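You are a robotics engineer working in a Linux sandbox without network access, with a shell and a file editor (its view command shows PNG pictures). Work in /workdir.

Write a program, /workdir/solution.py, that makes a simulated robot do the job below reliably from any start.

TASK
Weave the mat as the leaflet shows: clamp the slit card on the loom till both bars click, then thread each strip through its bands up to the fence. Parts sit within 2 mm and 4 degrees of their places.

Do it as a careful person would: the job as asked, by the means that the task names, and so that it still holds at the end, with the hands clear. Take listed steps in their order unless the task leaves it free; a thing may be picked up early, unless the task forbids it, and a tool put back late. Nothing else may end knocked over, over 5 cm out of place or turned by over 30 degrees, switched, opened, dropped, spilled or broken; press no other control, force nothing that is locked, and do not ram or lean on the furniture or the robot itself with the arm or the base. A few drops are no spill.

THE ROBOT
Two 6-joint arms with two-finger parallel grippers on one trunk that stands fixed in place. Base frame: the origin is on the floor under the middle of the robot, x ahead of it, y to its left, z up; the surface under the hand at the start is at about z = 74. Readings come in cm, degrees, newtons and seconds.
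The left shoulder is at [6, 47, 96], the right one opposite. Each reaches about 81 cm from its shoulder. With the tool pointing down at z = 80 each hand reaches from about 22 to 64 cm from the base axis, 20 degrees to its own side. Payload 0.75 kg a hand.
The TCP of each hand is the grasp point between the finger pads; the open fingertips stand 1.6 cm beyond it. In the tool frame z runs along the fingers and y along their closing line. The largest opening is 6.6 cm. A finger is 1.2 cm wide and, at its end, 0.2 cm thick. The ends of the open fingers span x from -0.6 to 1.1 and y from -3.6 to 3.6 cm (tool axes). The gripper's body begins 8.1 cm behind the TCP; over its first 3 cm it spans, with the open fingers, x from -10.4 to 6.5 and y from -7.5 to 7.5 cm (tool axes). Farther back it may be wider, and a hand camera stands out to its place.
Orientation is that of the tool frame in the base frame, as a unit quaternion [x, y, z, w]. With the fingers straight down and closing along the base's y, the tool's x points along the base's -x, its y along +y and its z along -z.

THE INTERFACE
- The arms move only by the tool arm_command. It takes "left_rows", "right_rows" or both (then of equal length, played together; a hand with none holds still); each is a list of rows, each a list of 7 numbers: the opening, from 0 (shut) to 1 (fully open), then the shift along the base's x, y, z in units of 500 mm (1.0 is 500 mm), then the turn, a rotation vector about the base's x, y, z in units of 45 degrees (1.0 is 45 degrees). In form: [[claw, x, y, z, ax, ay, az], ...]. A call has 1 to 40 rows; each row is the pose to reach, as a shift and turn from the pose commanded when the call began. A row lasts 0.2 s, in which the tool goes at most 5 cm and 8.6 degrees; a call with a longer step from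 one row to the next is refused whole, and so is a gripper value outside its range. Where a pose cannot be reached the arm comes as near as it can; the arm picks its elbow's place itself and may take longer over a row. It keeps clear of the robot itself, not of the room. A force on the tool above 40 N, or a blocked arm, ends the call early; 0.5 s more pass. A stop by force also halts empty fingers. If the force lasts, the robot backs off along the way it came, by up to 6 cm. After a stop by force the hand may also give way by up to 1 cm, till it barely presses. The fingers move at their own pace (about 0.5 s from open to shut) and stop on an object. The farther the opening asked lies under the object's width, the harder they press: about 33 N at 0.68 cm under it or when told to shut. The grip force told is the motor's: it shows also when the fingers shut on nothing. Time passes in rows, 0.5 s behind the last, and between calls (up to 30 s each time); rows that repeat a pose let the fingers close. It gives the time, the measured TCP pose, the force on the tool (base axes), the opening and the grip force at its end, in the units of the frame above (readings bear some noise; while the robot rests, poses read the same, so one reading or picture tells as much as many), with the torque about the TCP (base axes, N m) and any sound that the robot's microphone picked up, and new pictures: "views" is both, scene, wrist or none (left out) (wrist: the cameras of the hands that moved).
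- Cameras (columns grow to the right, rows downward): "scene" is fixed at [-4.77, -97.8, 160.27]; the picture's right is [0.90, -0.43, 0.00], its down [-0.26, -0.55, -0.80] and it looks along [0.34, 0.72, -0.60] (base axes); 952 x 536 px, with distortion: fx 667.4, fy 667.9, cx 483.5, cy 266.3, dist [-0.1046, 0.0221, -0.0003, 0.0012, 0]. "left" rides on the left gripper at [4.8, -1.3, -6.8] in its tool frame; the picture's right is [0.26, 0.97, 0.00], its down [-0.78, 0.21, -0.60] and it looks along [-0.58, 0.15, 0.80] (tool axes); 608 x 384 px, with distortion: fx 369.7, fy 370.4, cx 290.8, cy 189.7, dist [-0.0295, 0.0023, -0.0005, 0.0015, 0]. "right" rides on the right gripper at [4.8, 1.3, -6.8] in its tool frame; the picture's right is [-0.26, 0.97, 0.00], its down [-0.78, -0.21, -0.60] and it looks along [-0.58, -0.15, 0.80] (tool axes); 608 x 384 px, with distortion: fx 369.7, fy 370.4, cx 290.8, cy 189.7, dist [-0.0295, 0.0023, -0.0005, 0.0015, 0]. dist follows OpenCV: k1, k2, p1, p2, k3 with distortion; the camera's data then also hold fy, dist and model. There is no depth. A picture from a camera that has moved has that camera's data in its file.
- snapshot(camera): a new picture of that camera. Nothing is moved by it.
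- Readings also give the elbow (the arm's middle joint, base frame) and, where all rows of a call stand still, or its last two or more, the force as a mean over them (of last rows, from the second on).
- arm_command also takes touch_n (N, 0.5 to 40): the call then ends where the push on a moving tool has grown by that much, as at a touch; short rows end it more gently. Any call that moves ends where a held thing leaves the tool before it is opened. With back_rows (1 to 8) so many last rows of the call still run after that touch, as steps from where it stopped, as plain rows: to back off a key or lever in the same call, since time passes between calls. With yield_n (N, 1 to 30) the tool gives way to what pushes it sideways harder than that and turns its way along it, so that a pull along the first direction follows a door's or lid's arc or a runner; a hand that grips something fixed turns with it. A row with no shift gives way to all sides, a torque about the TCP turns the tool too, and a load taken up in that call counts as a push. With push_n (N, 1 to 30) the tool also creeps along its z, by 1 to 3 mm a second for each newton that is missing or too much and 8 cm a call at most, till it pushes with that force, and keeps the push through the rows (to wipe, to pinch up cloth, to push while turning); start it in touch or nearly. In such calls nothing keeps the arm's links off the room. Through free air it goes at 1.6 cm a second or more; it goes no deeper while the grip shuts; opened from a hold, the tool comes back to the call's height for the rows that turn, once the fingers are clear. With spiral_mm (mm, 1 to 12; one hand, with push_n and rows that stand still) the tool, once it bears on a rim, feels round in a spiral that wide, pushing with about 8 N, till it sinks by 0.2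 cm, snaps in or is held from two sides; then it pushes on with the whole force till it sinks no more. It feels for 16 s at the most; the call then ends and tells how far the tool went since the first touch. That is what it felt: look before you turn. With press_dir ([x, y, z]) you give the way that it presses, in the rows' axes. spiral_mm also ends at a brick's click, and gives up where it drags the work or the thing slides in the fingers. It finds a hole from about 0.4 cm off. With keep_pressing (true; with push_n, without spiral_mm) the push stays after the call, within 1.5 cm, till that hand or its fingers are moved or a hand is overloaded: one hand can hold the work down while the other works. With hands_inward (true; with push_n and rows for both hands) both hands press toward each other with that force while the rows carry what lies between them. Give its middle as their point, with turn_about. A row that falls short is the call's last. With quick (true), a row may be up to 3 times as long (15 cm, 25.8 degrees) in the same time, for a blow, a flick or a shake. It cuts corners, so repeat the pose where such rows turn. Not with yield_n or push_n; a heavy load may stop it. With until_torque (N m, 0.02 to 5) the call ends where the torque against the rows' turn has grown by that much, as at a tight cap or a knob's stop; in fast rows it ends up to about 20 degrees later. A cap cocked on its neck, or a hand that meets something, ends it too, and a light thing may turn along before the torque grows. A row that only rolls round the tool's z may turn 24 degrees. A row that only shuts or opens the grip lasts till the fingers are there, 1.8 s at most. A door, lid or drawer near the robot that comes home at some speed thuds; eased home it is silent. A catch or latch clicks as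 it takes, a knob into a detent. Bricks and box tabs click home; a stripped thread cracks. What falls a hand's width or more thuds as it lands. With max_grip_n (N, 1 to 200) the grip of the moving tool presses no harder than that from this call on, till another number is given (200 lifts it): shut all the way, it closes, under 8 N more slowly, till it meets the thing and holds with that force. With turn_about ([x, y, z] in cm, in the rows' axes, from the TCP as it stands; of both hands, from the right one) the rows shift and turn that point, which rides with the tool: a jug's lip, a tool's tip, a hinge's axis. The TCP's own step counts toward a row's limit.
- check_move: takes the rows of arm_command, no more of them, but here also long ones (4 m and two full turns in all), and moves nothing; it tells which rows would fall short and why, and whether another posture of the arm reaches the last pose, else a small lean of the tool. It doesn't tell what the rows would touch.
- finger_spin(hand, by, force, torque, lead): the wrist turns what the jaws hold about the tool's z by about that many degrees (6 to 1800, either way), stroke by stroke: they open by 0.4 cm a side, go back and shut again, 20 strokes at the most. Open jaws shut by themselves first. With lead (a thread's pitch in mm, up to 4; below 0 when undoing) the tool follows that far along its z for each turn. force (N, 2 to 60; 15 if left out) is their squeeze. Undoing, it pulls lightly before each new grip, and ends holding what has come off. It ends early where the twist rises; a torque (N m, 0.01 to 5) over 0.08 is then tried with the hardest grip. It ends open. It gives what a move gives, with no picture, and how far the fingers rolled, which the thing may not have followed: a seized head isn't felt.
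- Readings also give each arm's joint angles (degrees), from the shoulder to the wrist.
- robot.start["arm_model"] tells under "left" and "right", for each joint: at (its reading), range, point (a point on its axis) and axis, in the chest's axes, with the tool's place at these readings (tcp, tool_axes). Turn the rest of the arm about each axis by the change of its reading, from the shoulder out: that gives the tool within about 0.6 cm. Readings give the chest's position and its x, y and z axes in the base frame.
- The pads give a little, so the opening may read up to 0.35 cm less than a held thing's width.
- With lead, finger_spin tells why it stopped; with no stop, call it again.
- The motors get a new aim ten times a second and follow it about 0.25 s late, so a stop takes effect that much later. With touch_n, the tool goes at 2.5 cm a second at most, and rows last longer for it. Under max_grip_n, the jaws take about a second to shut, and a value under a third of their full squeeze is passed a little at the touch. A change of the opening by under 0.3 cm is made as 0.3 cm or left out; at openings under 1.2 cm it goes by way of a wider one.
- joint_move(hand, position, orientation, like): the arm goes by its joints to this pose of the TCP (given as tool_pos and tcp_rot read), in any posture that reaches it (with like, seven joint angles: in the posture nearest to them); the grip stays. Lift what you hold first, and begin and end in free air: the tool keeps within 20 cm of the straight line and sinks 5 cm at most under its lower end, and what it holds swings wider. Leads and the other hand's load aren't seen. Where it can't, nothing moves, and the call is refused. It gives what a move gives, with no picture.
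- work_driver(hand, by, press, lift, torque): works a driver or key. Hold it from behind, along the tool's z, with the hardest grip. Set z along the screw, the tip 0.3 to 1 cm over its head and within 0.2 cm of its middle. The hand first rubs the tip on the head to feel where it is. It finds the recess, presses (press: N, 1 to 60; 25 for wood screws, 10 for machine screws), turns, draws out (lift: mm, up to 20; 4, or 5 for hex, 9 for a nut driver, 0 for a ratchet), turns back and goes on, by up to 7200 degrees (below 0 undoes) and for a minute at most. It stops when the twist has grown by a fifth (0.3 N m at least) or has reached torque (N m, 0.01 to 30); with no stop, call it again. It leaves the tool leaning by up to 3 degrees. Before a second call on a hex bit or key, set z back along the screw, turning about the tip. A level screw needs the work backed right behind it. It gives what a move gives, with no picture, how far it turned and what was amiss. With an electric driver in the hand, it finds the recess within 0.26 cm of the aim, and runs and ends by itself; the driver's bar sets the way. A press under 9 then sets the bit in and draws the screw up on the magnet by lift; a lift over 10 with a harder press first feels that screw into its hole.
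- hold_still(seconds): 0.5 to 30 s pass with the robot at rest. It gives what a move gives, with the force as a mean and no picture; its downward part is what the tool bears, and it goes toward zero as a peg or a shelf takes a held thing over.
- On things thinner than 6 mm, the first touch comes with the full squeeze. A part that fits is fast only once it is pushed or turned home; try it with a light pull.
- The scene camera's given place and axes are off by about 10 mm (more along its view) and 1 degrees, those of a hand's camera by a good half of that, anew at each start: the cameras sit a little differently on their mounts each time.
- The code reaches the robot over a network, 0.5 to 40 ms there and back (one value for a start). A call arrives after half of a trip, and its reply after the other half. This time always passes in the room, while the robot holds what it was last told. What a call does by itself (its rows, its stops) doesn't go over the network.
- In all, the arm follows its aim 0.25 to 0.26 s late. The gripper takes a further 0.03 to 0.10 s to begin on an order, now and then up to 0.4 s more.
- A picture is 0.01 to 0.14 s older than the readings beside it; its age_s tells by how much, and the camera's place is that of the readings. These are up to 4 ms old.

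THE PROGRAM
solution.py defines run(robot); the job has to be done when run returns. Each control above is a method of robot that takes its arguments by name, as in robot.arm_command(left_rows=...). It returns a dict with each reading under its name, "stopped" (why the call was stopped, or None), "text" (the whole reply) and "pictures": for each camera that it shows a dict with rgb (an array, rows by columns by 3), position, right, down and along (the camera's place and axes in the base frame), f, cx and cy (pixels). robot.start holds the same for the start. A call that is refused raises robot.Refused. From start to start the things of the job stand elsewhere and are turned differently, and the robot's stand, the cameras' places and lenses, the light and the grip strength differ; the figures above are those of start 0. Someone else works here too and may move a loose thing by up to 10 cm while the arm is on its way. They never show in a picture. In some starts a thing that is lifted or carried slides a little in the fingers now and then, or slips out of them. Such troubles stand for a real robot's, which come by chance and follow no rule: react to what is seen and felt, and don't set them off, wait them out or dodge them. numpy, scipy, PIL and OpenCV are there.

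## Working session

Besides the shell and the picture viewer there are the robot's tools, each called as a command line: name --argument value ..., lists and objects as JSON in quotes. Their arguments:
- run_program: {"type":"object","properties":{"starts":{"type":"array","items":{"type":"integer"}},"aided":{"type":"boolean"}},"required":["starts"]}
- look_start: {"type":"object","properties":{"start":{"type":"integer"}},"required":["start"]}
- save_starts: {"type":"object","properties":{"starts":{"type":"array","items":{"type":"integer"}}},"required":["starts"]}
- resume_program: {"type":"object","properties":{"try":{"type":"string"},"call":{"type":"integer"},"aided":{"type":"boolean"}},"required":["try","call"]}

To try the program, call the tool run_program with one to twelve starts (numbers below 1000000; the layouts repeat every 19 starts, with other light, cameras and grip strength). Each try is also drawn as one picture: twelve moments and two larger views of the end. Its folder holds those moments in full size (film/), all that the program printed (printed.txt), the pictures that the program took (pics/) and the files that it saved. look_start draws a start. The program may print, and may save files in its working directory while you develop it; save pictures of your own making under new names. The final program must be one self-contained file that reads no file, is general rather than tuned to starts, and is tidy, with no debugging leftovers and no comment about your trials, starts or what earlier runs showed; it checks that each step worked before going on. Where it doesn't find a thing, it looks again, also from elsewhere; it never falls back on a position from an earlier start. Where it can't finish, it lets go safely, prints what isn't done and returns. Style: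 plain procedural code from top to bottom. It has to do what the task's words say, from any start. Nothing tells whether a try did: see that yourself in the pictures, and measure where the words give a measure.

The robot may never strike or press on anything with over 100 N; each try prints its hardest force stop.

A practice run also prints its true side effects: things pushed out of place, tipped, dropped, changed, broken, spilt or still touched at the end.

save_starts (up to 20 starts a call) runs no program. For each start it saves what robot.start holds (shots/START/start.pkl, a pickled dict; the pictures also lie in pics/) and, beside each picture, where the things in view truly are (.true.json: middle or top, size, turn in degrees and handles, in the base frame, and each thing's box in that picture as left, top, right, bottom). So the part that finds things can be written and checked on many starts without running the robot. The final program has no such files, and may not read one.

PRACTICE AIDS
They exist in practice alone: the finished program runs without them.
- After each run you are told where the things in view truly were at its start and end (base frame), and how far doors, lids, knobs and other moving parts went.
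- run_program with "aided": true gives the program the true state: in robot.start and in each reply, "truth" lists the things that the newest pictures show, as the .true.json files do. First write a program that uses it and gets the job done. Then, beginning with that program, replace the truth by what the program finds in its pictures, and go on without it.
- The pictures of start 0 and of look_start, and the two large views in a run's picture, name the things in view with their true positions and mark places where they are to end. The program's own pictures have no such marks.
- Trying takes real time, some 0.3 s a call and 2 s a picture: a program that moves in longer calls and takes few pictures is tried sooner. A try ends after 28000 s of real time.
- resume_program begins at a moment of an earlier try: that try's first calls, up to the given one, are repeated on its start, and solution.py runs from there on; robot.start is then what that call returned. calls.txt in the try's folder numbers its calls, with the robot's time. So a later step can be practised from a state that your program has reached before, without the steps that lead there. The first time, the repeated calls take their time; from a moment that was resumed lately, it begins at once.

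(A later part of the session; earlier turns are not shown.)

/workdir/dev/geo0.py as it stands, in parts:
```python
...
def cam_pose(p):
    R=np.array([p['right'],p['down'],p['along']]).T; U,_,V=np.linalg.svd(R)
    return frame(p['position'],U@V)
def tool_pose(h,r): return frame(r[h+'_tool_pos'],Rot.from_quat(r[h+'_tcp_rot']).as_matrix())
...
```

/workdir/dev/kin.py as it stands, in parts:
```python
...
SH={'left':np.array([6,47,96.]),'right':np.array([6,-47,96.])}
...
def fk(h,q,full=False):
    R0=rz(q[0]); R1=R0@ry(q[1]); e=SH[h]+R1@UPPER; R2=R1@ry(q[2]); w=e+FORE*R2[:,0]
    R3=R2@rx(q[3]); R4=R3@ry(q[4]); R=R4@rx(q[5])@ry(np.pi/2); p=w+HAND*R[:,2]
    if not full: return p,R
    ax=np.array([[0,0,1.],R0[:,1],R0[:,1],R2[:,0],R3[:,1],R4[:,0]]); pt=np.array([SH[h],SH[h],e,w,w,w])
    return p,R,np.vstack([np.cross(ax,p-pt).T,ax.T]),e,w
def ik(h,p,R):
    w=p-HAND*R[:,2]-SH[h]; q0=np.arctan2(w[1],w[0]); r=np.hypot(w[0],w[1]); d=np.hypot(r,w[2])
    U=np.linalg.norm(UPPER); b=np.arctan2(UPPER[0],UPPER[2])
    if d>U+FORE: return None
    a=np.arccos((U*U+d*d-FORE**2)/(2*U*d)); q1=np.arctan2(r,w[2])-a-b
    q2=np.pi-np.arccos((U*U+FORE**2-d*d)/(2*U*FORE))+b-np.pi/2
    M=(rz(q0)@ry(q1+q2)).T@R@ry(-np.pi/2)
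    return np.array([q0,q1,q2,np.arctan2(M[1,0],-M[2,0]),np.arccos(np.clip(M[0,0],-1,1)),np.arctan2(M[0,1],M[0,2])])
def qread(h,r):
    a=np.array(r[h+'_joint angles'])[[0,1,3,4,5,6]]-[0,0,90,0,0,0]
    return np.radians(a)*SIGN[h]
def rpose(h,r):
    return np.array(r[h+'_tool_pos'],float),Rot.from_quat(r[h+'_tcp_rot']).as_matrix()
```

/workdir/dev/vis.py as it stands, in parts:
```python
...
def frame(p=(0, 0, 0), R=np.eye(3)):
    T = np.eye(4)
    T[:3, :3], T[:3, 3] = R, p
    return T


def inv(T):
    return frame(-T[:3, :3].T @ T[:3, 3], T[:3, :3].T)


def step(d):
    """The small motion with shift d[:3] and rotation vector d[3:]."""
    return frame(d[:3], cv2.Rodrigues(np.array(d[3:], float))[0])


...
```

View /workdir/start0/pics/000_scene.png

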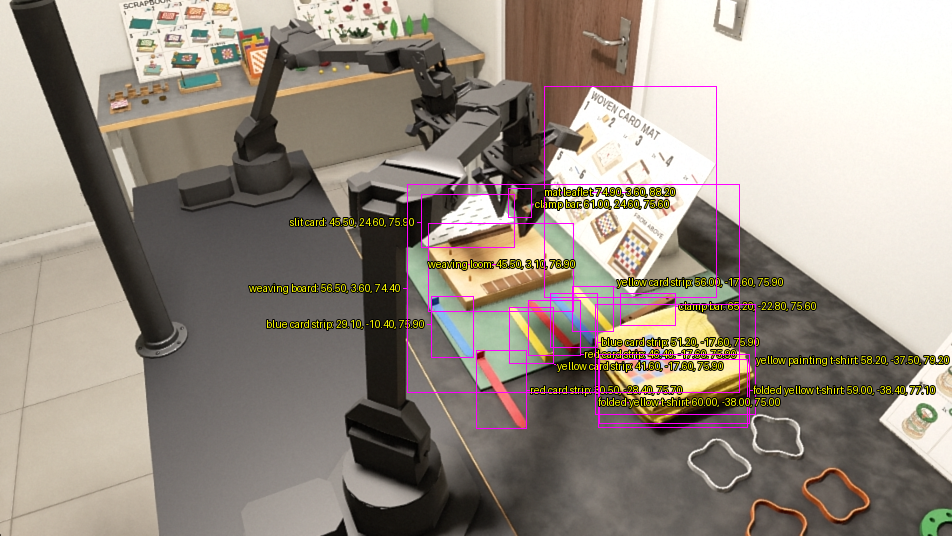

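```bash
cd /workdir; ls runs/002_start7/pics | head -80; python3 -c "
import json
print(json.dumps(json.load(open('shots/7/pics/000_scene.true.json')))[:3000])" 2>/dev/null || ls shots/7 shots/7/pics
```

```text
000_left.json
000_left.png
000_right.json
000_right.png
000_scene.json
000_scene.png
003_left.json
003_left.png
005_left.json
005_left.png
008_left.json
008_left.png
010_left.json
010_left.png
012_left.json
012_left.png
015_left.json
015_left.png
017_left.json
017_left.png
019_left.json
019_left.png
022_left.json
022_left.png
024_left.json
024_left.png
026_left.json
026_left.png
029_left.json
029_left.png
031_left.json
031_left.png
033_left.json
033_left.png
036_left.json
036_left.png
040_right.json
040_right.png
042_right.json
042_right.png
044_right.json
044_right.png
046_right.json
046_right.png
049_right.json
049_right.png
051_right.json
051_right.png
053_right.json
053_right.png
056_right.json
056_right.png
058_right.json
058_right.png
060_right.json
060_right.png
063_right.json
063_right.png
065_right.json
065_right.png
067_right.json
067_right.png
{"time_s": 0.0, "things": [{"name": "slit card", "centre": [45.5, 24.6, 75.9], "size": [14.0, 22.4, 2.0], "yaw": -88.0, "tilt": 0, "foot_top_z": [74.9, 76.9], "box": [368, 182, 516, 279]}, {"name": "red card strip", "centre": [46.4, -17.6, 75.9], "size": [16.4, 1.7, 2.0], "yaw": -88.0, "tilt": 0, "foot_top_z": [74.9, 76.9], "box": [589, 336, 685, 408]}, {"name": "blue card strip", "centre": [32.0, -17.6, 75.9], "size": [16.4, 1.7, 2.0], "yaw": -90.0, "tilt": 0, "foot_top_z": [74.9, 76.9], "box": [521, 388, 618, 473]}, {"name": "yellow card strip", "centre": [56.0, -17.6, 75.9], "size": [16.4, 1.7, 2.0], "yaw": -92.0, "tilt": 0, "foot_top_z": [74.9, 76.9], "box": [632, 302, 704, 359]}, {"name": "red card strip",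 "centre": [36.8, -17.6, 75.9], "size": [16.4, 1.7, 2.0], "yaw": -88.0, "tilt": 0, "foot_top_z": [74.9, 76.9], "box": [543, 370, 644, 450]}, {"name": "blue card strip", "centre": [28.3, -11.6, 75.9], "size": [16.4, 1.7, 2.0], "yaw": -87.0, "tilt": 0, "foot_top_z": [74.9, 76.9], "box": [470, 379, 565, 458]}, {"name": "yellow card strip", "centre": [41.6, -17.6, 75.9], "size": [16.4, 1.7, 2.0], "yaw": -92.0, "tilt": 0, "foot_top_z": [74.9, 76.9], "box": [569, 350, 664, 430]}, {"name": "clamp bar", "centre": [61.0, 24.6, 75.6], "size": [13.2, 1.6, 1.4], "yaw": -93.0, "tilt": 0, "foot_top_z": [74.9, 76.3], "box": [482, 166, 534, 209]}, {"name": "clamp bar", "centre": [61.0, -17.4, 75.6], "size": [13.2, 1.6, 1.4], "yaw": -87.0, "tilt": 0, "foot_top_z": [74.9, 76.3], "box": [656, 286, 712, 327]}, {"name": "weaving loom", "centre": [45.5, 3.1, 76.9], "size": [20.0, 24.0, 4.1], "yaw": -90.0, "tilt": 0, "foot_top_z": [74.9, 79.0], "box": [430, 217, 628, 372]}, {"name": "yellow painting t-shirt", "centre": [58.2, -37.5, 79.2], "corners": [[48.8, -28.5, 79.9], [48.2, -46.2, 78.7], [68.3, -47.5, 78.3], [68.4, -28.4, 80.0]], "top_z": 81.4, "own_corners": [[69.2, -35.0, 79.5], [68.9, -42.5, 78.9], [61.0, -44.2, 79.1], [61.2, -31.2, 79.2]], "lies_open": 0.28, "neck": [69.3, -37.3, 79.1], "box": [902, 382, 910, 404]}, {"name": "folded yellow t-shirt", "centre": [59.0, -38.4, 77.1], "size": [18.9, 22.9, 2.1], "yaw": -89.0, "tilt": 0, "foot_top_z": [76.1, 78.2]}, {"name": "folded yellow t-shirt", "centre": [60.0, -38.0, 75.0], "size": [18.9, 22.9, 2.1], "yaw": -91.0, "tilt": 0, "foot_top_z": [73.8, 76.2]}, {"name": "weaving board", "centre": [56.5, 3.6, 74.4], "size": [60.0, 58.0, 0.9], "yaw": -90.0, "tilt": 0, "foot_top_z": [74.0, 74.9], "box": [329, 133, 774, 496]}, {"name": "white wavy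 ring", "centre": [54.0, -56.8, 74.5], "size": [9.5, 9.5, 1.0], "yaw": -38.0, "tilt": 0, "foot_top_z": [74.0, 75.0], "box": [879, 488, 952, 545]}]}
```

```bash
cd /workdir; cat > am1.py <<'E'
import pickle,sys; sys.path.insert(0,'dev')
from geo0 import *
from kin import *
np.set_printoptions(precision=2,suppress=True,linewidth=200)
D=pickle.load(open('dev/D1.pkl','rb'))
for d in D[1:2]:
  for p in d['P']:
    h=p['h']; true=p['C']@inv(d['M'][h]); q=qread(h,p['r']); qt=ik(h,true[:3,3],true[:3,:3]); 
    s=np.sqrt(np.diag(np.linalg.inv(p['H']+1e-3*np.eye(6))))
    print(p['i'],h,p['tag'],np.degrees(q).round(0),np.degrees(qt-q) if qt is not None else None,round(p['share'],2),s[:3].max().round(2))
E
python3 am1.py
```

```text
0 left start [-57.  41. -50.  -0. 101. -56.] [-0.81  0.07 -0.17  2.56 -0.38  1.35] 0.63 0.09
0 right start [ 26.  -3.  -8.   0. 102.  26.] [  5.89   8.64 -12.88  -4.54   8.2    5.51] 0.89 0.39
3 left look [ -78.   59.  -46.   45.   66. -157.] [-1.13  0.61 -0.99  2.76  0.23  1.23] 0.56 0.02
4 left look [ -64.   47.  -44.    6.   75. -131.] [-1.13  0.48 -0.7   2.95  0.11  0.84] 0.58 0.04
5 left look [ -58.   33.   -4.    2.   32. -142.] [-1.13  0.22 -0.32  3.29 -0.06  0.47] 0.57 0.04
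7 left look [-76.  36. -15.  43.  66.  14.] [-1.06  0.4  -0.62  2.43 -0.14  1.31] 0.82 0.03
9 left look [-54.  20.  19. -56.  19. -15.] [-1.16  0.23 -0.12  2.38 -0.64  1.34] 0.56 0.03
10 left look [-53.  36. -16. -12.  55.  21.] [-1.07  0.31 -0.38  2.76 -0.13  0.83] 0.73 0.03
12 left again [-53.  36. -17. -12.  56.  22.] [-1.1   0.27 -0.43  2.75 -0.22  0.9 ] 0.77 0.03
14 left again [-53.  37. -16. -12.  55.  22.] [-1.07  0.32 -0.35  2.72 -0.25  0.88] 0.66 0.03
15 left look [-69.  36. -16.  21.  61. -12.] [-1.04  0.35 -0.5   2.61 -0.17  1.08] 0.72 0.03
16 left look [-65.  51. -58.  -0.  98. -30.] [-1.1   0.51 -0.72  2.76 -0.13  0.98] 0.67 0.03
17 left look [-60.  34. -22.  -1.  64. -30.] [-0.97  0.17 -0.2   2.76 -0.37  1.07] 0.58 0.03
18 left look [-71.  40. -21.  26.  64.  -9.] [-1.03  0.38 -0.58  2.55 -0.15  1.17] 0.77 0.03
19 left look [-59.  32. -19.   5.  71.  17.] [-1.07  0.31 -0.41  2.56 -0.22  1.09] 0.68 0.03
20 left look [-43.  50. -38. -28.  75.  32.] [-1.09  0.35 -0.41  2.73 -0.37  0.98] 0.67 0.03
27 left look [-48.  28.   1. -17.  43.  56.] [-1.24  0.16 -0.27  2.85 -0.19  0.73] 0.63 0.03
28 left look [-57.  45. -28.   2.  60.  27.] [-1.07  0.39 -0.53  2.65 -0.09  1.06] 0.81 0.02
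29 left look [-67.  30. -11.  31.  60.  59.] [-0.95  0.21 -0.38  2.3  -0.14  1.33] 0.63 0.04
30 left look [-60.  16.  26.  78.  14.  26.] [-1.13  0.21 -0.37  0.45 -0.08  3.21] 0.61 0.03
32 left again [-59.  15.  26.  76.  14.  28.] [-1.15  0.14 -0.49  0.27 -0.05  3.49] 0.63 0.03
34 left again [-60.  16.  27.  76.  14.  27.] [-1.15  0.16 -0.44  0.56 -0.04  3.12] 0.58 0.03
35 left look [-73.  45. -38.  42.  72. 104.] [-1.11  0.57 -1.03  2.57  0.33  1.27] 0.72 0.05
36 left look [-45.  37. -26.  -4.  68. 121.] [-1.51 -0.41  0.85  3.36 -0.94  0.3 ] 0.6 0.04
37 left look [-78.  38. -18.  49.  69.  50.] [-1.    0.33 -0.51  2.51 -0.17  1.24] 0.67 0.04
38 left look [-52.  38. -18.  -5.  56.  70.] [-1.18  0.27 -0.45  2.95  0.07  0.8 ] 0.68 0.04
39 left look [-59.  38. -17.  20.  43. 122.] [-1.05  0.32 -0.52  2.53  0.18  1.13] 0.62 0.05
40 left look [-63.  41. -24.  16.  57. 110.] [-1.26  0.41 -0.55  3.02  0.19  0.73] 0.67 0.04
43 right look [ 39.  34. -17.   2.  72. -84.] [ 0.87  0.17 -0.   -1.73 -0.39 -0.28] 0.66 0.03
44 right look [ 37.  38. -13.  22.  60. -75.] [ 0.86  0.13 -0.01 -1.7  -0.41 -0.46] 0.64 0.04
45 right look [ 58.  32.  -2. -27.  55. -69.] [ 0.98  0.36 -0.36 -1.86 -0.12 -0.14] 0.64 0.03
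46 right look [ 64.  17.  29. -65.  31.   6.] [ 1.12  0.58 -0.49 -2.11  0.12  0.09] 0.61 0.03
47 right look [ 41.  18.   4.   8.  65. -52.] [ 0.99  0.21 -0.17 -1.85 -0.34 -0.23] 0.62 0.03
48 right look [ 56.  34. -13.  -0.  68.  32.] [ 0.95  0.23 -0.1  -2.01 -0.61 -0.15] 0.6 0.03
50 right again [ 56.  34. -13.  -0.  68.  33.] [ 0.97  0.28 -0.18 -2.07 -0.62 -0.13] 0.6 0.02
52 right again [ 56.  35. -13.  -1.  68.  32.] [ 0.98  0.3  -0.13 -1.99 -0.63 -0.12] 0.6 0.03
53 right look [ 47.  18.   2.  -1.  69. -37.] [ 0.99  0.16 -0.17 -1.79 -0.38 -0.16] 0.61 0.03
54 right look [45. 28. -4. 24. 55. 43.] [ 0.98  0.15  0.1  -2.11 -0.88 -0.24] 0.5 0.03
55 right look [30. 27. -1. 49. 60. 84.] [ 1.05 -0.14  0.41 -1.95 -1.03 -0.74] 0.81 0.05
57 right look [ 66.   9.  32. -46.  39.   8.] [ 1.11  0.5  -0.51 -2.08  0.03  0.27] 0.58 0.03
58 right look [ 50.  18.   2.   0.  67. -16.] [ 1.    0.23 -0.15 -1.98 -0.56 -0.14] 0.61 0.03
59 right look [53. 29. -5.  0. 66. 34.] [ 0.95  0.26 -0.11 -2.07 -0.62 -0.2 ] 0.66 0.03
66 right look [53. 28. -4. -0. 57. 63.] [ 1.04  0.15  0.05 -2.35 -0.74  0.07] 0.68 0.03
67 right look [ 76.   6.  37. -56.  25. 141.] [ 1.13  0.56 -0.59 -2.82  0.42  0.69] 0.58 0.03
68 right look [45. 16. 15. 23. 38. 52.] [ 1.04  0.2   0.04 -2.3  -0.88 -0.08] 0.71 0.04
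69 right look [ 64.  42. -39. -14.  80. 156.] [ 0.87  0.73 -1.13 -2.07  0.44 -0.36] 0.7 0.05
71 right again [ 64.  42. -40. -13.  80. 157.] [ 0.94  0.75 -1.19 -2.08  0.54 -0.29] 0.69 0.05
73 right again [ 64.  44. -40. -14.  80. 157.] [ 0.93  0.57 -0.94 -2.07  0.39 -0.33] 0.71 0.04
74 right look [ 64.  34. -16. -16.  72. 125.] [ 1.04  0.42 -0.38 -2.28 -0.11  0.04] 0.77 0.04
75 right look [ 71.  45. -31. -26.  79. 124.] [ 0.97  0.61 -0.72 -2.11  0.07 -0.14] 0.63 0.03
76 right look [ 62.  11.  20. -12.  42.  68.] [ 1.13  0.28 -0.24 -2.64 -0.52  0.52] 0.54 0.03
77 right look [ 56.  30. -17.  -0.  72. 114.] [ 0.96  0.87 -1.42 -2.2   0.65 -0.03] 0.79 0.04
78 right look [50. 14. 15. 11. 43. 91.] [ 1.07  0.19 -0.1  -2.5  -0.65  0.29] 0.82 0.05
79 right look [ 69.  39. -27. -30.  67. 169.] [ 1.    0.57 -0.6  -2.31  0.23  0.  ] 0.68 0.04
```

```bash
cd /workdir; export OPENBLAS_NUM_THREADS=1; cat > am2.py <<'E'
import pickle,sys; sys.path.insert(0,'dev')
from geo0 import *
from kin import *
from scipy.optimize import least_squares
np.set_printoptions(precision=3,suppress=True,linewidth=200)
D=pickle.load(open('dev/D1.pkl','rb'))
def grav(h,q):
    p,R,J,e,w=fk(h,q,True)
    pts=[((SH[h]+e)/2,.8,1),((e+w)/2,.8,2),(w+9*R[:,2]+1*R[:,0],.8,5)]
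    org=[SH[h],SH[h],e,w,w,w]; t=np.zeros(6)
    for c,m,k in pts:
        for j in range(k+1): t[j]+=np.cross((c-org[j])/100,[0,0,-9.81*m])@J[3:,j]
    return t
for mode in ['off','off+grav','off+gain','off+grav+gain','off+base','off+base+grav','cam:off','cam:off+grav']:
  print(mode)
  for d in D[1:]:
    for h in SH:
        P=[p for p in d['P'] if p['h']==h and p['tag']!='start']
        Q=[ik(h,*rpose(h,p['r'])) for p in P]
        if 'cam' in mode:
            M=inv(tool_pose(h,P[0]['r']))@cam_pose(P[0]['pic']); Ts=[cam_pose(p['pic'])@inv(M) for p in P]; Q=[ik(h,T[:3,3],T[:3,:3]) for T in Ts]
        Gv=[grav(h,q) for q in Q]; qm=np.mean(Q,0); gm=np.mean(Gv,0)
        def res(x,raw=False):
            out=[]
            for p,q,g in zip(P,Q,Gv):
                qq=q+x[:6]+('grav' in mode)*x[12:18]*(g-gm)+('gain' in mode)*x[18:24]*(q-qm)
                T=frame(*fk(h,qq)); 
                if 'base' in mode: T=frame(SH[h])@step(x[24:30])@frame(-SH[h])@T
                true=p['C']@inv(d['M'][h])@step(x[6:12])
                e=np.r_[true[:3,3]-T[:3,3],np.degrees(Rot.from_matrix(true[:3,:3]@T[:3,:3].T).as_rotvec())]
                out.append(e)
            if raw: return np.array(out)
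            return np.r_[(np.array(out)/[.05,.05,.05,.12,.12,.12]).ravel(),x[6:9]/.2,x[9:12]/.02,x[12:]/.5]
        s=least_squares(res,np.zeros(30),loss='soft_l1'); e=res(s.x,True); x=s.x
        print(' ',h,'mad',1.48*np.median(abs(e),0),'off',np.degrees(x[:6]).round(1),'mnt',x[6:9].round(2),np.degrees(x[9:12]).round(2),'g',np.degrees(x[12:18]).round(2) if 'grav' in mode else '',x[18:24] if 'gain' in mode else '',x[24:] if 'base' in mode else '')
E
python3 am2.py
```

```text
off
  left mad [0.036 0.035 0.018 0.085 0.14  0.069] off [-1.1  0.3 -0.3  2.8 -0.2  0.9] mnt [0.05 0.01 0.02] [-0.15  0.07 -0.  ] g   
  right mad [0.039 0.031 0.047 0.121 0.18  0.081] off [ 0.9  0.3 -0.4 -2.  -0.2 -0.2] mnt [ 0.02 -0.04 -0.03] [ 0.06  0.21 -0.  ] g   
  left mad [0.073 0.099 0.09  0.177 0.332 0.12 ] off [ 0.5  0.7 -1.4 -0.3  2.6 -1. ] mnt [ 0.05 -0.06 -0.02] [-0.1  -0.01  0.  ] g   
  right mad [0.125 0.195 0.095 0.135 0.246 0.293] off [-0.3 -1.3  2.5  2.4 -3.5  0.2] mnt [-0.07 -0.04  0.07] [ 0.07  0.24 -0.  ] g   
off+grav
  left mad [0.03  0.027 0.026 0.1   0.115 0.069] off [-1.1  0.2 -0.3  2.8 -0.2  1. ] mnt [ 0.05  0.01 -0.  ] [-0.16  0.07 -0.  ] g [-0.    0.01 -0.18  0.16  0.17 -0.58]  
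  right mad [0.037 0.031 0.046 0.124 0.191 0.076] off [ 0.9  0.3 -0.4 -2.  -0.1 -0.2] mnt [ 0.02 -0.04 -0.04] [ 0.07  0.23 -0.  ] g [ 0.   -0.   -0.06  0.22 -0.04  1.12]  
  left mad [0.069 0.09  0.063 0.204 0.235 0.057] off [ 0.5  0.8 -1.5 -0.3  2.7 -1. ] mnt [ 0.04 -0.06 -0.  ] [-0.14 -0.04  0.  ] g [ 0.   -0.1   0.15  0.22  0.89  1.44]  
  right mad [0.13  0.159 0.074 0.199 0.194 0.164] off [-0.3 -1.3  2.5  2.4 -3.4  0.2] mnt [-0.07 -0.04  0.04] [ 0.07  0.29 -0.  ] g [-0.    0.06  0.29  0.5  -0.52  5.53]  
off+gain
  left mad [0.02  0.033 0.021 0.088 0.117 0.08 ] off [-1.1  0.3 -0.4  2.8 -0.2  1. ] mnt [0.04 0.01 0.05] [-0.15  0.08 -0.  ] g  [-0.002  0.002  0.002 -0.001  0.001  0.   ] 
  right mad [0.039 0.037 0.039 0.112 0.197 0.071] off [ 0.9  0.2 -0.4 -2.  -0.1 -0.2] mnt [ 0.04 -0.05 -0.1 ] [ 0.07  0.23 -0.  ] g  [ 0.004  0.002  0.002 -0.001 -0.002  0.   ] 
  left mad [0.061 0.067 0.059 0.223 0.254 0.103] off [ 0.6  1.  -1.6 -0.3  2.6 -1. ] mnt [ 0.03 -0.03  0.11] [-0.15 -0.01 -0.  ] g  [-0.008 -0.005  0.002 -0.001 -0.001 -0.001] 
  right mad [0.061 0.085 0.085 0.29  0.25  0.271] off [-0.3 -1.3  2.7  2.4 -3.7  0.2] mnt [-0.08 -0.05  0.18] [ 0.08  0.23 -0.  ] g  [-0.006 -0.012 -0.019 -0.006 -0.005 -0.   ] 
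off+grav+gain
  left mad [0.019 0.028 0.024 0.096 0.089 0.078] off [-1.1  0.3 -0.4  2.8 -0.2  1. ] mnt [0.03 0.01 0.03] [-0.15  0.06 -0.  ] g [-0.    0.05  0.    0.04  0.15 -1.74] [-0.002 -0.001  0.003 -0.002  0.001 -0.   ] 
  right mad [0.034 0.029 0.038 0.119 0.165 0.079] off [ 0.9  0.3 -0.4 -2.  -0.1 -0.2] mnt [ 0.03 -0.05 -0.05] [ 0.07  0.25 -0.  ] g [ 0.   -0.25  0.29  0.22 -0.54  2.49] [ 0.002  0.023  0.001  0.001 -0.004  0.001] 
  left mad [0.029 0.052 0.048 0.208 0.206 0.112] off [ 0.6  1.  -1.7 -0.4  2.6 -1. ] mnt [-0.02 -0.05  0.12] [-0.08 -0.1  -0.  ] g [-0.   -0.02  0.72  0.43  0.98  1.31] [-0.009  0.007  0.015  0.001  0.008 -0.001] 
  right mad [0.049 0.089 0.09  0.163 0.243 0.121] off [-0.3 -1.4  3.   2.5 -3.9  0.1] mnt [-0.04 -0.06  0.16] [ 0.02  0.21 -0.  ] g [ 0.   -0.61  0.62  0.24 -0.95 19.21] [ 0.001  0.017 -0.027  0.008 -0.016  0.006] 
off+base
  left mad [0.024 0.024 0.016 0.073 0.066 0.064] off [-1.  -0.3 -0.   2.8 -0.3  1. ] mnt [ 0.04  0.01 -0.02] [-0.14  0.1  -0.  ] g   [-0.035 -0.142  0.046  0.006  0.003  0.   ]
  right mad [0.016 0.023 0.038 0.047 0.066 0.06 ] off [ 0.5 -0.  -0.4 -1.9 -0.  -0.7] mnt [ 0.02 -0.01  0.05] [ 0.09  0.17 -0.  ] g   [-0.299  0.24  -0.231 -0.003  0.001  0.   ]
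  left mad [0.019 0.046 0.044 0.069 0.109 0.089] off [ 0.2 -0.8 -0.1 -0.   2.5 -1.5] mnt [ 0.05 -0.    0.  ] [-0.04  0.01 -0.  ] g   [ 0.612 -0.104 -0.199  0.004  0.011 -0.   ]
  right mad [0.033 0.019 0.038 0.064 0.098 0.047] off [-1.   0.2 -0.3  2.7 -2.5 -0.3] mnt [ 0.03 -0.02  0.05] [-0.02  0.06 -0.  ] g   [-1.041 -0.23   0.008 -0.001 -0.001 -0.   ]
off+base+grav
  left mad [0.028 0.02  0.018 0.076 0.063 0.051] off [-1.  -0.3 -0.   2.8 -0.3  1. ] mnt [ 0.04  0.01 -0.03] [-0.14  0.1  -0.  ] g [-0.    0.01 -0.06  0.03 -0.04  0.43]  [-0.037 -0.141  0.053  0.006  0.003  0.   ]
  right mad [0.021 0.022 0.034 0.046 0.051 0.061] off [ 0.5 -0.1 -0.5 -1.9  0.  -0.7] mnt [0.04 0.   0.04] [ 0.08  0.2  -0.  ] g [-0.    0.02 -0.19 -0.13 -0.06  1.25]  [-0.336  0.239 -0.232 -0.005  0.003  0.   ]
  left mad [0.018 0.045 0.038 0.074 0.113 0.075] off [ 0.2 -0.8 -0.2 -0.   2.4 -1.5] mnt [ 0.06  0.   -0.02] [-0.04  0.02  0.  ] g [-0.   -0.01 -0.06 -0.05 -0.07  2.42]  [ 0.583 -0.083 -0.125  0.004  0.012  0.   ]
  right mad [0.031 0.019 0.039 0.068 0.088 0.07 ] off [-0.9  0.3 -0.3  2.7 -2.5 -0.3] mnt [ 0.04 -0.02  0.05] [-0.02  0.07  0.  ] g [-0.   -0.01 -0.04  0.01 -0.09  1.27]  [-1.035 -0.249  0.03  -0.002 -0.001 -0.   ]
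cam:off
  left mad [0.021 0.034 0.026 0.097 0.12  0.098] off [-1.1  0.3 -0.2  2.9 -0.3  0.9] mnt [0.05 0.06 0.03] [-0.09  0.04 -0.  ] g   
  right mad [0.035 0.031 0.049 0.095 0.143 0.057] off [ 0.9  0.4 -0.4 -2.1 -0.2 -0.3] mnt [ 0.11 -0.14 -0.04] [ 0.15  0.28 -0.  ] g   
  left mad [0.066 0.102 0.095 0.153 0.267 0.083] off [ 0.6  0.7 -1.4 -0.3  2.6 -0.9] mnt [ 0.05 -0.06  0.01] [ 0.02 -0.05  0.  ] g   
  right mad [0.144 0.195 0.077 0.145 0.275 0.337] off [-0.3 -1.5  2.9  2.4 -3.7  0.3] mnt [-0.14  0.02  0.01] [ 0.13  0.28 -0.  ] g   
cam:off+grav
  left mad [0.022 0.035 0.027 0.087 0.088 0.086] off [-1.1  0.2 -0.2  2.9 -0.2  0.9] mnt [0.06 0.06 0.  ] [-0.09  0.04 -0.  ] g [ 0.    0.02 -0.15  0.14  0.01 -0.2 ]  
  right mad [0.041 0.035 0.037 0.105 0.147 0.053] off [ 0.9  0.4 -0.5 -2.1 -0.2 -0.3] mnt [ 0.11 -0.14 -0.05] [ 0.16  0.3  -0.  ] g [ 0.   -0.   -0.08  0.17  0.04  1.06]  
  left mad [0.059 0.095 0.064 0.186 0.18  0.052] off [ 0.6  0.8 -1.4 -0.3  2.6 -0.9] mnt [ 0.03 -0.06  0.02] [ 0.   -0.08 -0.  ] g [ 0.   -0.1   0.18  0.12  0.72  1.78]  
  right mad [0.136 0.151 0.067 0.196 0.208 0.2  ] off [-0.3 -1.5  2.9  2.4 -3.6  0.3] mnt [-0.15  0.02 -0.02] [ 0.15  0.34 -0.  ] g [-0.    0.07  0.36  0.55 -0.55  6.04]  
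```

```bash
cd /workdir; export OPENBLAS_NUM_THREADS=1
cat dev/e2.py; cat m2.py; python3 - <<'E'
import pickle,sys; sys.path.insert(0,'dev')
from kin import *
np.set_printoptions(precision=2,suppress=True,linewidth=200)
L=pickle.load(open('runs/003_start7/log.pkl','rb'))
print(len(L))
for t,kw,r in L[1:70]:
    if kw and 'q' in kw:
        h=kw['h']; q=ik(h,*rpose(h,r)); print(t,round(r['time'],1),np.degrees(kw['q']),np.degrees(kw['q']-q),r[h+'_contact_force'])
E
```

```text
CMD={}
def qmove(h,qs,tag,hold=0,**kw):
    p0,R0=CMD[h]; rows=[]
    for q in qs:
        p,R=fk(h,q); rows.append([S['claw'][h]]+list((p-p0)/50)+list(np.degrees(Rot.from_matrix(R@R0.T).as_rotvec())/45))
    rows+=[rows[-1]]*hold
    CMD[h]=(p,R)
    r=S['robot'].arm_command(**{h+'_rows':rows},**kw); S['last']=r; LOG.append((tag,dict(h=h,q=np.array(qs[-1])),r))
    if r['stopped']: print(tag,r['stopped'])
    return r
def run(robot):
    begin(robot)
    rng=np.random.default_rng(0)
    try:
        for h in SH: CMD[h]=pose(h)
        for h,p,R in (('left',[40,25,92],down(0,10,0)),('right',[45,-20,90],down(0,10,0))):
            q0=ik(h,*CMD[h]); q=ik(h,np.array(p,float),R)
            qmove(h,[q0+(q-q0)*k/14 for k in range(1,15)],'go',hold=3)
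            r=robot.hold_still(seconds=3); LOG.append(('hold',dict(h=h,q=q.copy()),r))
            step=np.radians([.2,.2,.2,.5,.5,.5])
            for s in [1]*8+[-1]*14+[1]*10:
                q=q+s*step; qmove(h,[q],'sweep',hold=2)
            r=robot.hold_still(seconds=5); LOG.append(('hold',dict(h=h,q=q.copy()),r))
            for i in range(30):
                q=q+rng.normal(size=6)*step*3; qmove(h,[q],'rand',hold=i%2*2)
    finally:
        finish()
import pickle,cv2,numpy as np
st=pickle.load(open(f'shots/3/start.pkl','rb'))
im=st['pictures']['scene']['rgb'][:,:,::-1]
cv2.imwrite('my/a.png',cv2.resize(im[20:360,60:380],None,fx=4,fy=4,interpolation=cv2.INTER_CUBIC))
cv2.imwrite('my/b.png',cv2.resize(im[140:460,210:600],None,fx=4,fy=4,interpolation=cv2.INTER_CUBIC))
131
go 4.0 [-35.78   9.06  16.66   7.01  56.34 -39.26] [ 0.01  0.06 -0.15  0.97 -0.17 -0.71] [6.0, -3.8, -0.7]
hold 7.5 [-35.78   9.06  16.66   7.01  56.34 -39.26] [-0.02  0.12 -0.25  0.97 -0.12 -0.74] [4.3, -3.6, -0.4]
sweep 8.7 [-35.58   9.26  16.86   7.51  56.84 -38.76] [ 0.13  0.31 -0.45  0.7   0.   -0.48] [3.4, -2.9, -2.0]
sweep 9.8 [-35.38   9.46  17.06   8.01  57.34 -38.26] [-0.03  0.56 -0.3   0.93  0.04 -0.8 ] [3.5, -3.3, -0.7]
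sweep 11.0 [-35.18   9.66  17.26   8.51  57.84 -37.76] [ 0.06  0.68 -0.24  0.64 -0.19 -0.51] [1.9, -2.7, 1.3]
sweep 12.1 [-34.98   9.86  17.46   9.01  58.34 -37.26] [ 0.01  1.06 -0.42  0.92  0.13 -0.72] [0.9, -1.7, 0.5]
sweep 13.3 [-34.78  10.06  17.66   9.51  58.84 -36.76] [ 0.03  1.15 -0.5   0.79  0.07 -0.57] [0.2, -0.1, 0.9]
sweep 14.4 [-34.58  10.26  17.86  10.01  59.34 -36.26] [ 0.09  1.39 -0.56  0.63  0.24 -0.13] [1.0, -1.4, 2.4]
sweep 15.6 [-34.38  10.46  18.06  10.51  59.84 -35.76] [ 0.2   1.37 -0.46  0.89  0.24 -0.19] [0.4, 0.0, 1.0]
sweep 16.7 [-34.18  10.66  18.26  11.01  60.34 -35.26] [ 0.17  1.46 -0.52  0.78  0.38 -0.43] [-1.0, -0.9, 1.8]
sweep 17.9 [-34.38  10.46  18.06  10.51  59.84 -35.76] [-0.06  1.25 -0.76  0.46 -0.11 -0.92] [-1.0, 0.9, 0.5]
sweep 19.0 [-34.58  10.26  17.86  10.01  59.34 -36.26] [-0.23  1.   -0.92  0.58 -0.24 -0.98] [-5.0, 3.2, -0.8]
sweep 20.2 [-34.78  10.06  17.66   9.51  58.84 -36.76] [-0.49  0.76 -0.97  0.57 -0.13 -0.94] [-1.2, 1.1, -0.8]
sweep 21.3 [-34.98   9.86  17.46   9.01  58.34 -37.26] [-0.41  0.59 -0.99  0.49  0.08 -0.64] [0.3, 0.3, -0.5]
sweep 22.5 [-35.18   9.66  17.26   8.51  57.84 -37.76] [-0.51  0.44 -1.03  0.47 -0.05 -1.04] [-0.3, 1.2, -2.1]
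sweep 23.6 [-35.38   9.46  17.06   8.01  57.34 -38.26] [-0.49  0.23 -1.04  0.51 -0.12 -0.89] [0.7, 1.2, -2.9]
sweep 24.8 [-35.58   9.26  16.86   7.51  56.84 -38.76] [-0.41  0.01 -1.08  0.26 -0.05 -0.51] [0.4, 0.5, -3.7]
sweep 25.9 [-35.78   9.06  16.66   7.01  56.34 -39.26] [-0.6   0.08 -0.95  0.68 -0.13 -0.79] [0.2, 0.2, -2.4]
sweep 27.1 [-35.98   8.86  16.46   6.51  55.84 -39.76] [-0.72  0.05 -0.94  0.64  0.15 -1.19] [1.9, -0.8, -2.4]
sweep 28.2 [-36.18   8.66  16.26   6.01  55.34 -40.26] [-0.44  0.05 -0.96  0.4  -0.1  -0.65] [1.3, -0.4, -2.0]
sweep 29.4 [-36.38   8.46  16.06   5.51  54.84 -40.76] [-0.6  -0.07 -0.97  0.73 -0.17 -0.84] [1.1, -0.5, -3.0]
sweep 30.5 [-36.58   8.26  15.86   5.01  54.34 -41.26] [-0.59  0.06 -0.95  0.61 -0.21 -1.09] [2.1, 0.0, -3.2]
sweep 31.7 [-36.78   8.06  15.66   4.51  53.84 -41.76] [-0.56  0.08 -1.14  0.3  -0.03 -0.74] [1.1, 1.0, -2.8]
sweep 32.8 [-36.98   7.86  15.46   4.01  53.34 -42.26] [-0.62 -0.05 -1.02  0.39 -0.19 -0.72] [0.5, -0.6, -2.9]
sweep 34.0 [-36.78   8.06  15.66   4.51  53.84 -41.76] [-0.39  0.22 -0.85  0.71  0.3  -0.32] [0.8, -0.3, -1.3]
sweep 35.1 [-36.58   8.26  15.86   5.01  54.34 -41.26] [-0.21  0.41 -0.65  0.65  0.23 -0.39] [1.0, -1.0, -2.3]
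sweep 36.3 [-36.38   8.46  16.06   5.51  54.84 -40.76] [-0.04  0.64 -0.46  0.95 -0.05 -0.53] [0.7, -1.8, 0.0]
sweep 37.4 [-36.18   8.66  16.26   6.01  55.34 -40.26] [ 0.14  0.86 -0.3   0.7   0.23 -0.27] [2.2, -2.1, 1.0]
sweep 38.6 [-35.98   8.86  16.46   6.51  55.84 -39.76] [ 0.04  0.99 -0.25  0.53  0.19 -0.44] [1.9, -0.9, 1.1]
sweep 39.7 [-35.78   9.06  16.66   7.01  56.34 -39.26] [ 0.12  1.07 -0.24  0.74  0.06 -0.17] [-0.7, 0.5, 1.0]
sweep 40.9 [-35.58   9.26  16.86   7.51  56.84 -38.76] [-0.07  1.04 -0.02  0.75 -0.15 -0.65] [0.0, -0.2, 2.9]
sweep 42.0 [-35.38   9.46  17.06   8.01  57.34 -38.26] [-0.02  1.1  -0.16  0.88  0.02 -0.81] [-0.3, -0.3, 1.9]
sweep 43.2 [-35.18   9.66  17.26   8.51  57.84 -37.76] [ 0.02  1.22 -0.13  0.9   0.04 -0.35] [-0.2, -1.1, 2.3]
sweep 44.3 [-34.98   9.86  17.46   9.01  58.34 -37.26] [ 0.04  1.26 -0.27  0.79  0.1  -0.43] [0.2, -0.1, 1.7]
hold 49.9 [-34.98   9.86  17.46   9.01  58.34 -37.26] [-0.    1.16 -0.37  0.73 -0.02 -0.44] [-1.0, 0.2, 1.5]
rand 50.6 [-34.9    9.78  17.84   9.16  57.54 -36.71] [ 0.05  1.06 -0.16  0.75 -0.27 -0.14] [1.5, -1.2, 2.6]
rand 51.8 [-34.12  10.35  17.42   7.26  56.6  -36.65] [-0.06  1.29 -0.78  0.77 -0.12 -0.69] [-1.9, 2.1, 1.2]
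rand 52.5 [-35.51  10.21  16.67   6.17  55.79 -37.13] [-0.55  1.11 -1.35  0.45 -0.02 -0.86] [-3.4, 2.3, 0.0]
rand 53.6 [-35.27  10.84  16.6    8.22  54.79 -36.6 ] [-0.27  1.31 -1.23  0.73  0.13 -0.57] [-3.6, 2.9, 0.0]
rand 54.4 [-34.72  10.9   16.15   6.83  54.1  -36.27] [ 0.01  1.32 -1.27  0.84 -0.02 -0.82] [-5.4, 1.8, -0.2]
rand 55.5 [-35.33  10.77  16.05   7.64  54.42 -35.74] [-0.6   1.07 -0.89  0.99 -0.17 -0.44] [-3.0, 2.2, -0.8]
rand 56.3 [-35.72  10.69  16.52   9.88  52.54 -33.47] [-0.68  1.05 -0.5   1.05 -0.46 -0.43] [-0.7, 2.1, 0.5]
rand 57.5 [-34.91  11.16  16.68   9.41  54.72 -30.52] [ 0.09  1.36 -0.23  0.94 -0.11 -0.6 ] [-0.5, -0.1, 1.2]
rand 58.2 [-33.83  11.95  16.9    7.6   54.72 -29.54] [-0.02  1.17 -0.01  0.95 -0.43 -0.77] [-0.5, 0.3, 1.3]
rand 59.4 [-34.61  12.19  17.16   8.65  52.94 -30.53] [-0.78  1.18 -0.11  1.22 -0.5  -1.46] [-0.4, 0.2, 1.7]
rand 60.2 [-34.87  11.49  18.2    7.9   53.43 -30.92] [-0.63  0.43 -0.5   0.76  0.16 -1.04] [5.1, -2.1, -1.2]
rand 61.4 [-33.92  12.28  18.58   4.6   53.51 -29.89] [ 0.13  1.2  -0.36  0.51 -0.08 -0.27] [0.9, -0.7, 1.9]
rand 62.1 [-33.32  11.91  19.67   2.62  52.52 -28.49] [ 0.13  0.86 -0.49  0.57 -0.08 -0.32] [3.0, -3.1, 0.9]
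rand 63.2 [-33.29  13.11  19.79   1.67  51.95 -30.13] [ 0.14  1.43 -0.56  0.62  0.03 -1.04] [0.8, -1.4, 2.8]
rand 64.0 [-34.05  13.49  20.13   3.61  50.82 -27.6 ] [-0.69  1.33 -0.43  1.15 -0.06 -0.71] [1.7, 0.1, 2.4]
rand 65.1 [-34.23  14.43  19.87   2.5   51.2  -26.05] [-0.75  1.43 -0.9   1.04  0.1  -0.66] [-1.8, 0.7, 1.4]
rand 65.9 [-34.13  14.08  19.07   0.4   51.95 -24.56] [-0.58  1.   -1.14  0.42 -0.04 -0.32] [-4.8, 3.3, -0.1]
rand 67.0 [-34.23  13.44  19.59  -1.52  50.88 -23.63] [-0.67  0.43 -0.69  0.96 -0.33 -0.85] [2.4, -0.2, -1.6]
rand 67.8 [-35.58  13.67  19.24  -1.35  50.77 -23.33] [-0.55  0.62 -0.94  0.76 -0.08 -0.47] [1.5, -0.9, -2.7]
rand 68.9 [-35.16  13.21  20.1   -0.27  52.03 -21.58] [-0.27  0.19 -0.39  1.34 -0.02 -1.2 ] [4.8, -4.4, -2.1]
rand 69.8 [-34.69  13.72  20.14  -2.41  51.83 -22.74] [-0.19  0.73 -0.52  1.    0.07 -1.27] [3.1, -3.0, 0.8]
rand 70.9 [-35.54  13.87  19.8   -3.95  50.27 -22.33] [-1.05  0.86 -0.85  1.13 -0.02 -1.23] [0.8, 0.1, -0.2]
rand 71.7 [-35.33  14.67  19.79  -2.39  52.37 -20.61] [-0.79  1.4  -0.89  1.29  0.3  -0.76] [-1.2, 0.8, 1.6]
rand 72.8 [-36.75  15.41  20.    -1.75  52.93 -20.03] [-0.82  1.29 -0.59  1.11 -0.13 -0.85] [-1.1, 2.3, 1.5]
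rand 73.7 [-36.55  15.19  18.86  -1.92  51.72 -18.41] [-0.64  1.12 -1.32  0.99 -0.28 -0.78] [-4.2, 3.8, 0.8]
rand 74.8 [-36.73  15.24  18.35  -2.68  51.7  -20.64] [-0.83  1.15 -1.51  0.97  0.16 -1.39] [-4.2, 3.7, 0.0]
rand 75.6 [-36.55  15.18  17.63  -6.28  52.47 -21.09] [-0.56  1.08 -1.14  0.72 -0.3  -0.86] [-4.6, 3.4, 0.2]
rand 76.7 [-36.86  15.03  18.72  -6.35  52.6  -23.32] [-0.54  0.95 -0.56  0.57 -0.04 -0.54] [1.5, -0.4, -0.6]
rand 77.5 [-35.88  15.58  19.36  -6.28  53.98 -22.76] [-0.21  1.24 -0.18  1.01 -0.16 -0.92] [0.4, -0.1, 1.9]
rand 78.7 [-35.51  15.49  18.48  -4.74  51.07 -23.12] [-0.27  1.16 -1.05  1.03 -0.43 -1.17] [-5.7, 3.0, -0.2]
go 82.6 [37.23 22.58  0.46 -7.03 59.16 40.43] [ 0.1   0.54 -0.34  0.3   0.3  -0.15] [0.8, -0.1, 2.2]
hold 86.1 [37.23 22.58  0.46 -7.03 59.16 40.43] [ 0.04  0.54 -0.52  0.42  0.41 -0.29] [1.2, 0.0, 2.1]
sweep 87.3 [37.43 22.78  0.66 -6.53 59.66 40.93] [ 0.09  0.55 -0.26  0.58  0.25 -0.1 ] [1.8, -0.6, 2.5]
sweep 88.4 [37.63 22.98  0.86 -6.03 60.16 41.43] [ 0.12  0.82 -0.54  0.65  0.42 -0.03] [0.9, -0.7, 2.2]
```

```bash
cd /workdir; export OPENBLAS_NUM_THREADS=1; python3 - <<'E'
import pickle,sys; sys.path.insert(0,'dev')
from kin import *
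np.set_printoptions(precision=2,suppress=True,linewidth=200)
L=pickle.load(open('runs/003_start7/log.pkl','rb'))
for t,kw,r in L[1:40]:
    if kw and 'q' in kw:
        h=kw['h']; q=ik(h,*rpose(h,r)); print(t,round(r['time'],1),np.degrees(qread(h,r)),np.degrees(q-qread(h,r)),rpose(h,r)[0],rpose(h,r)[0]-fk(h,qread(h,r))[0],r['right_tool_pos'])
print(L[5][2]['text'])
E
```

```text
go 4.0 [-35.8   9.   16.8   6.   56.5 -38.5] [ 0.02 -0.01  0.01  0.03  0.01 -0.05] [39.71 24.86 91.93] [0.01 0.02 0.  ] [42.06, -30.51, 105.84]
hold 7.5 [-35.8   8.9  16.9   6.   56.5 -38.5] [ 0.05  0.03  0.01  0.03 -0.04 -0.02] [39.69 24.9  91.92] [ 0.03  0.03 -0.03] [42.07, -30.5, 105.85]
sweep 8.7 [-35.7   8.9  17.4   6.8  56.8 -38.3] [-0.    0.05 -0.09  0.    0.04  0.02] [39.56 25.32 91.71] [ 0.03 -0.02  0.01] [42.08, -30.5, 105.85]
sweep 9.8 [-35.3   8.9  17.4   7.   57.2 -37.3] [-0.04 -0.   -0.04  0.08  0.1  -0.16] [39.6  25.71 91.71] [-0.01  0.    0.02] [42.08, -30.5, 105.85]
sweep 11.0 [-35.2   8.9  17.6   7.9  57.9 -37.2] [-0.04  0.08 -0.1  -0.03  0.13 -0.05] [39.52 26.16 91.59] [-0.01 -0.03 -0.01] [42.08, -30.5, 105.86]
sweep 12.1 [-35.    8.9  17.7   8.1  58.4 -36.6] [ 0.01 -0.1   0.18 -0.01 -0.18  0.07] [39.43 26.52 91.52] [-0.03  0.02 -0.02] [42.08, -30.5, 105.86]
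sweep 13.3 [-34.8   8.9  18.2   8.6  58.8 -36. ] [-0.    0.   -0.04  0.11 -0.03 -0.18] [39.32 26.99 91.32] [0.05 0.01 0.02] [42.08, -30.49, 105.86]
sweep 14.4 [-34.6   8.9  18.3   9.2  59.2 -36. ] [-0.06 -0.04  0.12  0.17 -0.1  -0.13] [39.28 27.38 91.24] [-0.02  0.02 -0.03] [42.09, -30.49, 105.86]
sweep 15.6 [-34.6   9.   18.6   9.6  59.6 -35.5] [ 0.02  0.08 -0.09  0.02  0.01 -0.07] [39.16 27.64 91.05] [ 0.04 -0.01 -0.01] [42.09, -30.49, 105.86]
sweep 16.7 [-34.3   9.2  18.8  10.2  60.  -34.7] [-0.04 -0.   -0.02  0.03 -0.04 -0.13] [39.12 28.09 90.87] [ 0.01 -0.03  0.01] [42.09, -30.49, 105.86]
sweep 17.9 [-34.3   9.3  18.8  10.1  60.  -34.8] [-0.02 -0.1   0.02 -0.05 -0.05 -0.04] [39.08 28.07 90.84] [-0.   -0.03  0.05] [42.09, -30.49, 105.86]
sweep 19.0 [-34.3   9.3  18.7   9.3  59.7 -35.2] [-0.04 -0.04  0.08  0.12 -0.12 -0.08] [39.07 27.82 90.8 ] [ 0.01 -0.   -0.  ] [42.09, -30.49, 105.86]
sweep 20.2 [-34.3   9.3  18.7   8.9  58.9 -35.8] [ 0.01 -0.   -0.07  0.03  0.07 -0.02] [39.23 27.56 90.83] [0.02 0.01 0.03] [42.09, -30.49, 105.87]
sweep 21.3 [-34.5   9.3  18.4   8.4  58.3 -36.5] [-0.07 -0.04  0.05  0.11 -0.04 -0.11] [39.34 27.08 90.94] [-0.01 -0.01  0.01] [42.09, -30.49, 105.87]
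sweep 22.5 [-34.6   9.2  18.3   7.9  58.  -36.5] [-0.06  0.02 -0.01  0.14 -0.11 -0.21] [39.4  26.78 91.04] [ 0.04 -0.03  0.  ] [42.09, -30.49, 105.87]
sweep 23.6 [-34.9   9.2  18.1   7.4  57.5 -37.3] [ 0.02  0.03 -0.    0.09 -0.04 -0.07] [39.43 26.37 91.12] [ 0.03  0.02 -0.01] [42.09, -30.49, 105.87]
sweep 24.8 [-35.1   9.2  18.    7.2  56.8 -38.1] [-0.07  0.04 -0.06  0.05  0.1  -0.14] [39.51 25.97 91.2 ] [-0.02 -0.03 -0.  ] [42.1, -30.48, 105.87]
sweep 25.9 [-35.1   9.   17.6   6.2  56.5 -38.3] [-0.08 -0.02  0.01  0.13 -0.02 -0.17] [39.63 25.54 91.54] [-0.   -0.02  0.02] [42.1, -30.48, 105.87]
sweep 27.1 [-35.2   8.8  17.4   5.9  55.8 -38.5] [-0.05  0.    0.   -0.03 -0.1  -0.06] [39.84 25.15 91.79] [ 0.   -0.06  0.  ] [42.1, -30.48, 105.86]
sweep 28.2 [-35.7   8.7  17.1   5.5  55.6 -39.4] [-0.04 -0.09  0.12  0.11 -0.16 -0.2 ] [39.77 24.68 92.03] [-0.    0.    0.01] [42.1, -30.48, 105.86]
sweep 29.4 [-35.7   8.6  17.    4.7  55.1 -39.7] [-0.08 -0.07  0.03  0.08 -0.09 -0.22] [39.82 24.31 92.19] [ 0.   -0.04  0.04] [42.1, -30.48, 105.86]
sweep 30.5 [-36.    8.2  16.8   4.3  54.6 -40.1] [ 0.02 -0.    0.01  0.09 -0.05 -0.06] [39.91 23.92 92.56] [ 0.03  0.02 -0.  ] [42.1, -30.48, 105.86]
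sweep 31.7 [-36.3   8.   16.8   4.3  54.  -41. ] [ 0.08 -0.03 -0.   -0.09 -0.13 -0.01] [39.98 23.58 92.77] [ 0.05 -0.    0.03] [42.1, -30.48, 105.86]
sweep 32.8 [-36.4   7.9  16.5   3.6  53.5 -41.5] [ 0.05  0.   -0.02  0.02  0.03 -0.04] [40.06 23.19 93.01] [0.02 0.03 0.01] [42.1, -30.48, 105.86]
sweep 34.0 [-36.4   7.9  16.5   3.7  53.6 -41.4] [ 0.01 -0.06  0.01  0.1  -0.06 -0.03] [40.06 23.22 93.04] [0.03 0.02 0.04] [42.1, -30.48, 105.86]
sweep 35.1 [-36.4   7.9  16.5   4.4  54.2 -40.8] [ 0.04 -0.06  0.   -0.04 -0.09 -0.06] [40.02 23.48 93.01] [ 0.03 -0.01  0.04] [42.1, -30.48, 105.86]
sweep 36.3 [-36.3   7.9  16.5   4.5  54.9 -40.2] [-0.04 -0.08  0.02  0.06 -0.01 -0.02] [39.85 23.71 92.97] [-0.01 -0.01  0.05] [42.1, -30.48, 105.86]
sweep 37.4 [-36.3   7.9  16.5   5.3  55.2 -39.9] [-0.02 -0.1   0.05  0.01 -0.09 -0.09] [39.92 23.95 92.97] [-0.   -0.01  0.05] [42.1, -30.48, 105.86]
sweep 38.6 [-36.    7.9  16.7   5.9  55.7 -39.1] [-0.02 -0.03  0.01  0.08 -0.05 -0.21] [39.94 24.45 92.82] [0.02 0.   0.02] [42.1, -30.48, 105.86]
sweep 39.7 [-35.8   8.   16.8   6.2  56.4 -39. ] [-0.09 -0.02  0.1   0.06 -0.12 -0.08] [39.78 24.79 92.61] [-0.04 -0.03 -0.03] [42.1, -30.48, 105.86]
sweep 40.9 [-35.5   8.2  16.9   6.8  57.  -38. ] [-0.    0.01 -0.02 -0.04 -0.   -0.1 ] [39.83 25.29 92.44] [ 0.   -0.02  0.  ] [42.1, -30.48, 105.86]
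sweep 42.0 [-35.4   8.4  17.2   7.1  57.4 -37.4] [ 0.05 -0.04  0.02  0.02 -0.08 -0.05] [39.7  25.65 92.16] [0.04 0.02 0.02] [42.1, -30.48, 105.86]
sweep 43.2 [-35.2   8.5  17.4   7.5  57.9 -37.3] [ 0.   -0.06 -0.01  0.11 -0.1  -0.1 ] [39.63 26.02 92.01] [0.05 0.   0.05] [42.1, -30.48, 105.86]
sweep 44.3 [-35.    8.6  17.7   8.1  58.2 -36.7] [-0.01 -0.01  0.03  0.11  0.05 -0.13] [39.52 26.48 91.74] [-0.01  0.04 -0.01] [42.1, -30.48, 105.86]
hold 49.9 [-34.9   8.7  17.9   8.2  58.3 -36.7] [-0.07 -0.01 -0.07  0.07  0.06 -0.12] [39.46 26.58 91.62] [ 0.   -0.04  0.04] [42.1, -30.48, 105.85]
rand 50.6 [-34.9   8.7  18.1   8.4  57.7 -36.5] [-0.05  0.02 -0.1   0.01  0.1  -0.07] [39.56 26.56 91.54] [ 0.   -0.04  0.03] [42.1, -30.48, 105.85]
rand 51.8 [-34.    9.1  18.1   6.5  56.8 -35.8] [-0.06 -0.05  0.11 -0.   -0.08 -0.17] [39.71 26.49 91.18] [-0.05 -0.02 -0.02] [42.1, -30.48, 105.85]
rand 52.5 [-35.    9.1  18.    5.6  55.8 -36.1] [ 0.04  0.01  0.02  0.11  0.01 -0.17] [39.58 25.53 91.25] [ 0.02  0.06 -0.01] [42.1, -30.48, 105.85]
rand 53.6 [-35.    9.5  17.9   7.4  54.6 -35.9] [ 0.    0.03 -0.08  0.09  0.06 -0.13] [40.25 25.61 91.16] [0.03 0.01 0.02] [42.1, -30.48, 105.85]
time: 11.0
left_tool_pos: [39.52, 26.16, 91.59]
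left_tcp_rot: [0.016, 0.997, 0.02, 0.074]
left_contact_force: [1.9, -2.7, 1.3]
left_mean force: [2.62, -2.24, 0.34]
left_wrist_torque: [0.05, -0.01, 0.04]
left_finger_gap: 6.6
left_finger_force: 0.1
left_joint angles: [35.2, 8.9, 0.0, 107.6, -7.9, 57.9, 37.2]
left_elbow: [14.6, 40.88, 124.71]
right_tool_pos: [42.08, -30.5, 105.86]
right_tcp_rot: [-0.002, 1.0, -0.004, -0.01]
right_contact_force: [-1.0, -1.3, -0.9]
right_mean force: [-0.99, -0.88, -0.84]
right_wrist_torque: [0.02, -0.01, 0.01]
right_finger_gap: 6.6
right_finger_force: 0.1
right_joint angles: [24.6, 8.1, 0.0, 80.1, 0.0, 93.0, 24.4]
right_elbow: [15.2, -42.81, 124.91]
left joints allow a turn about the tool's z of: [210.0, -130.0]
chest position: [-0.02, 0.0, 95.99]
chest axes: [[1.0, 0.0, 0.0], [0.0, 1.0, 0.0], [0.0, 0.0, 1.0]]
```

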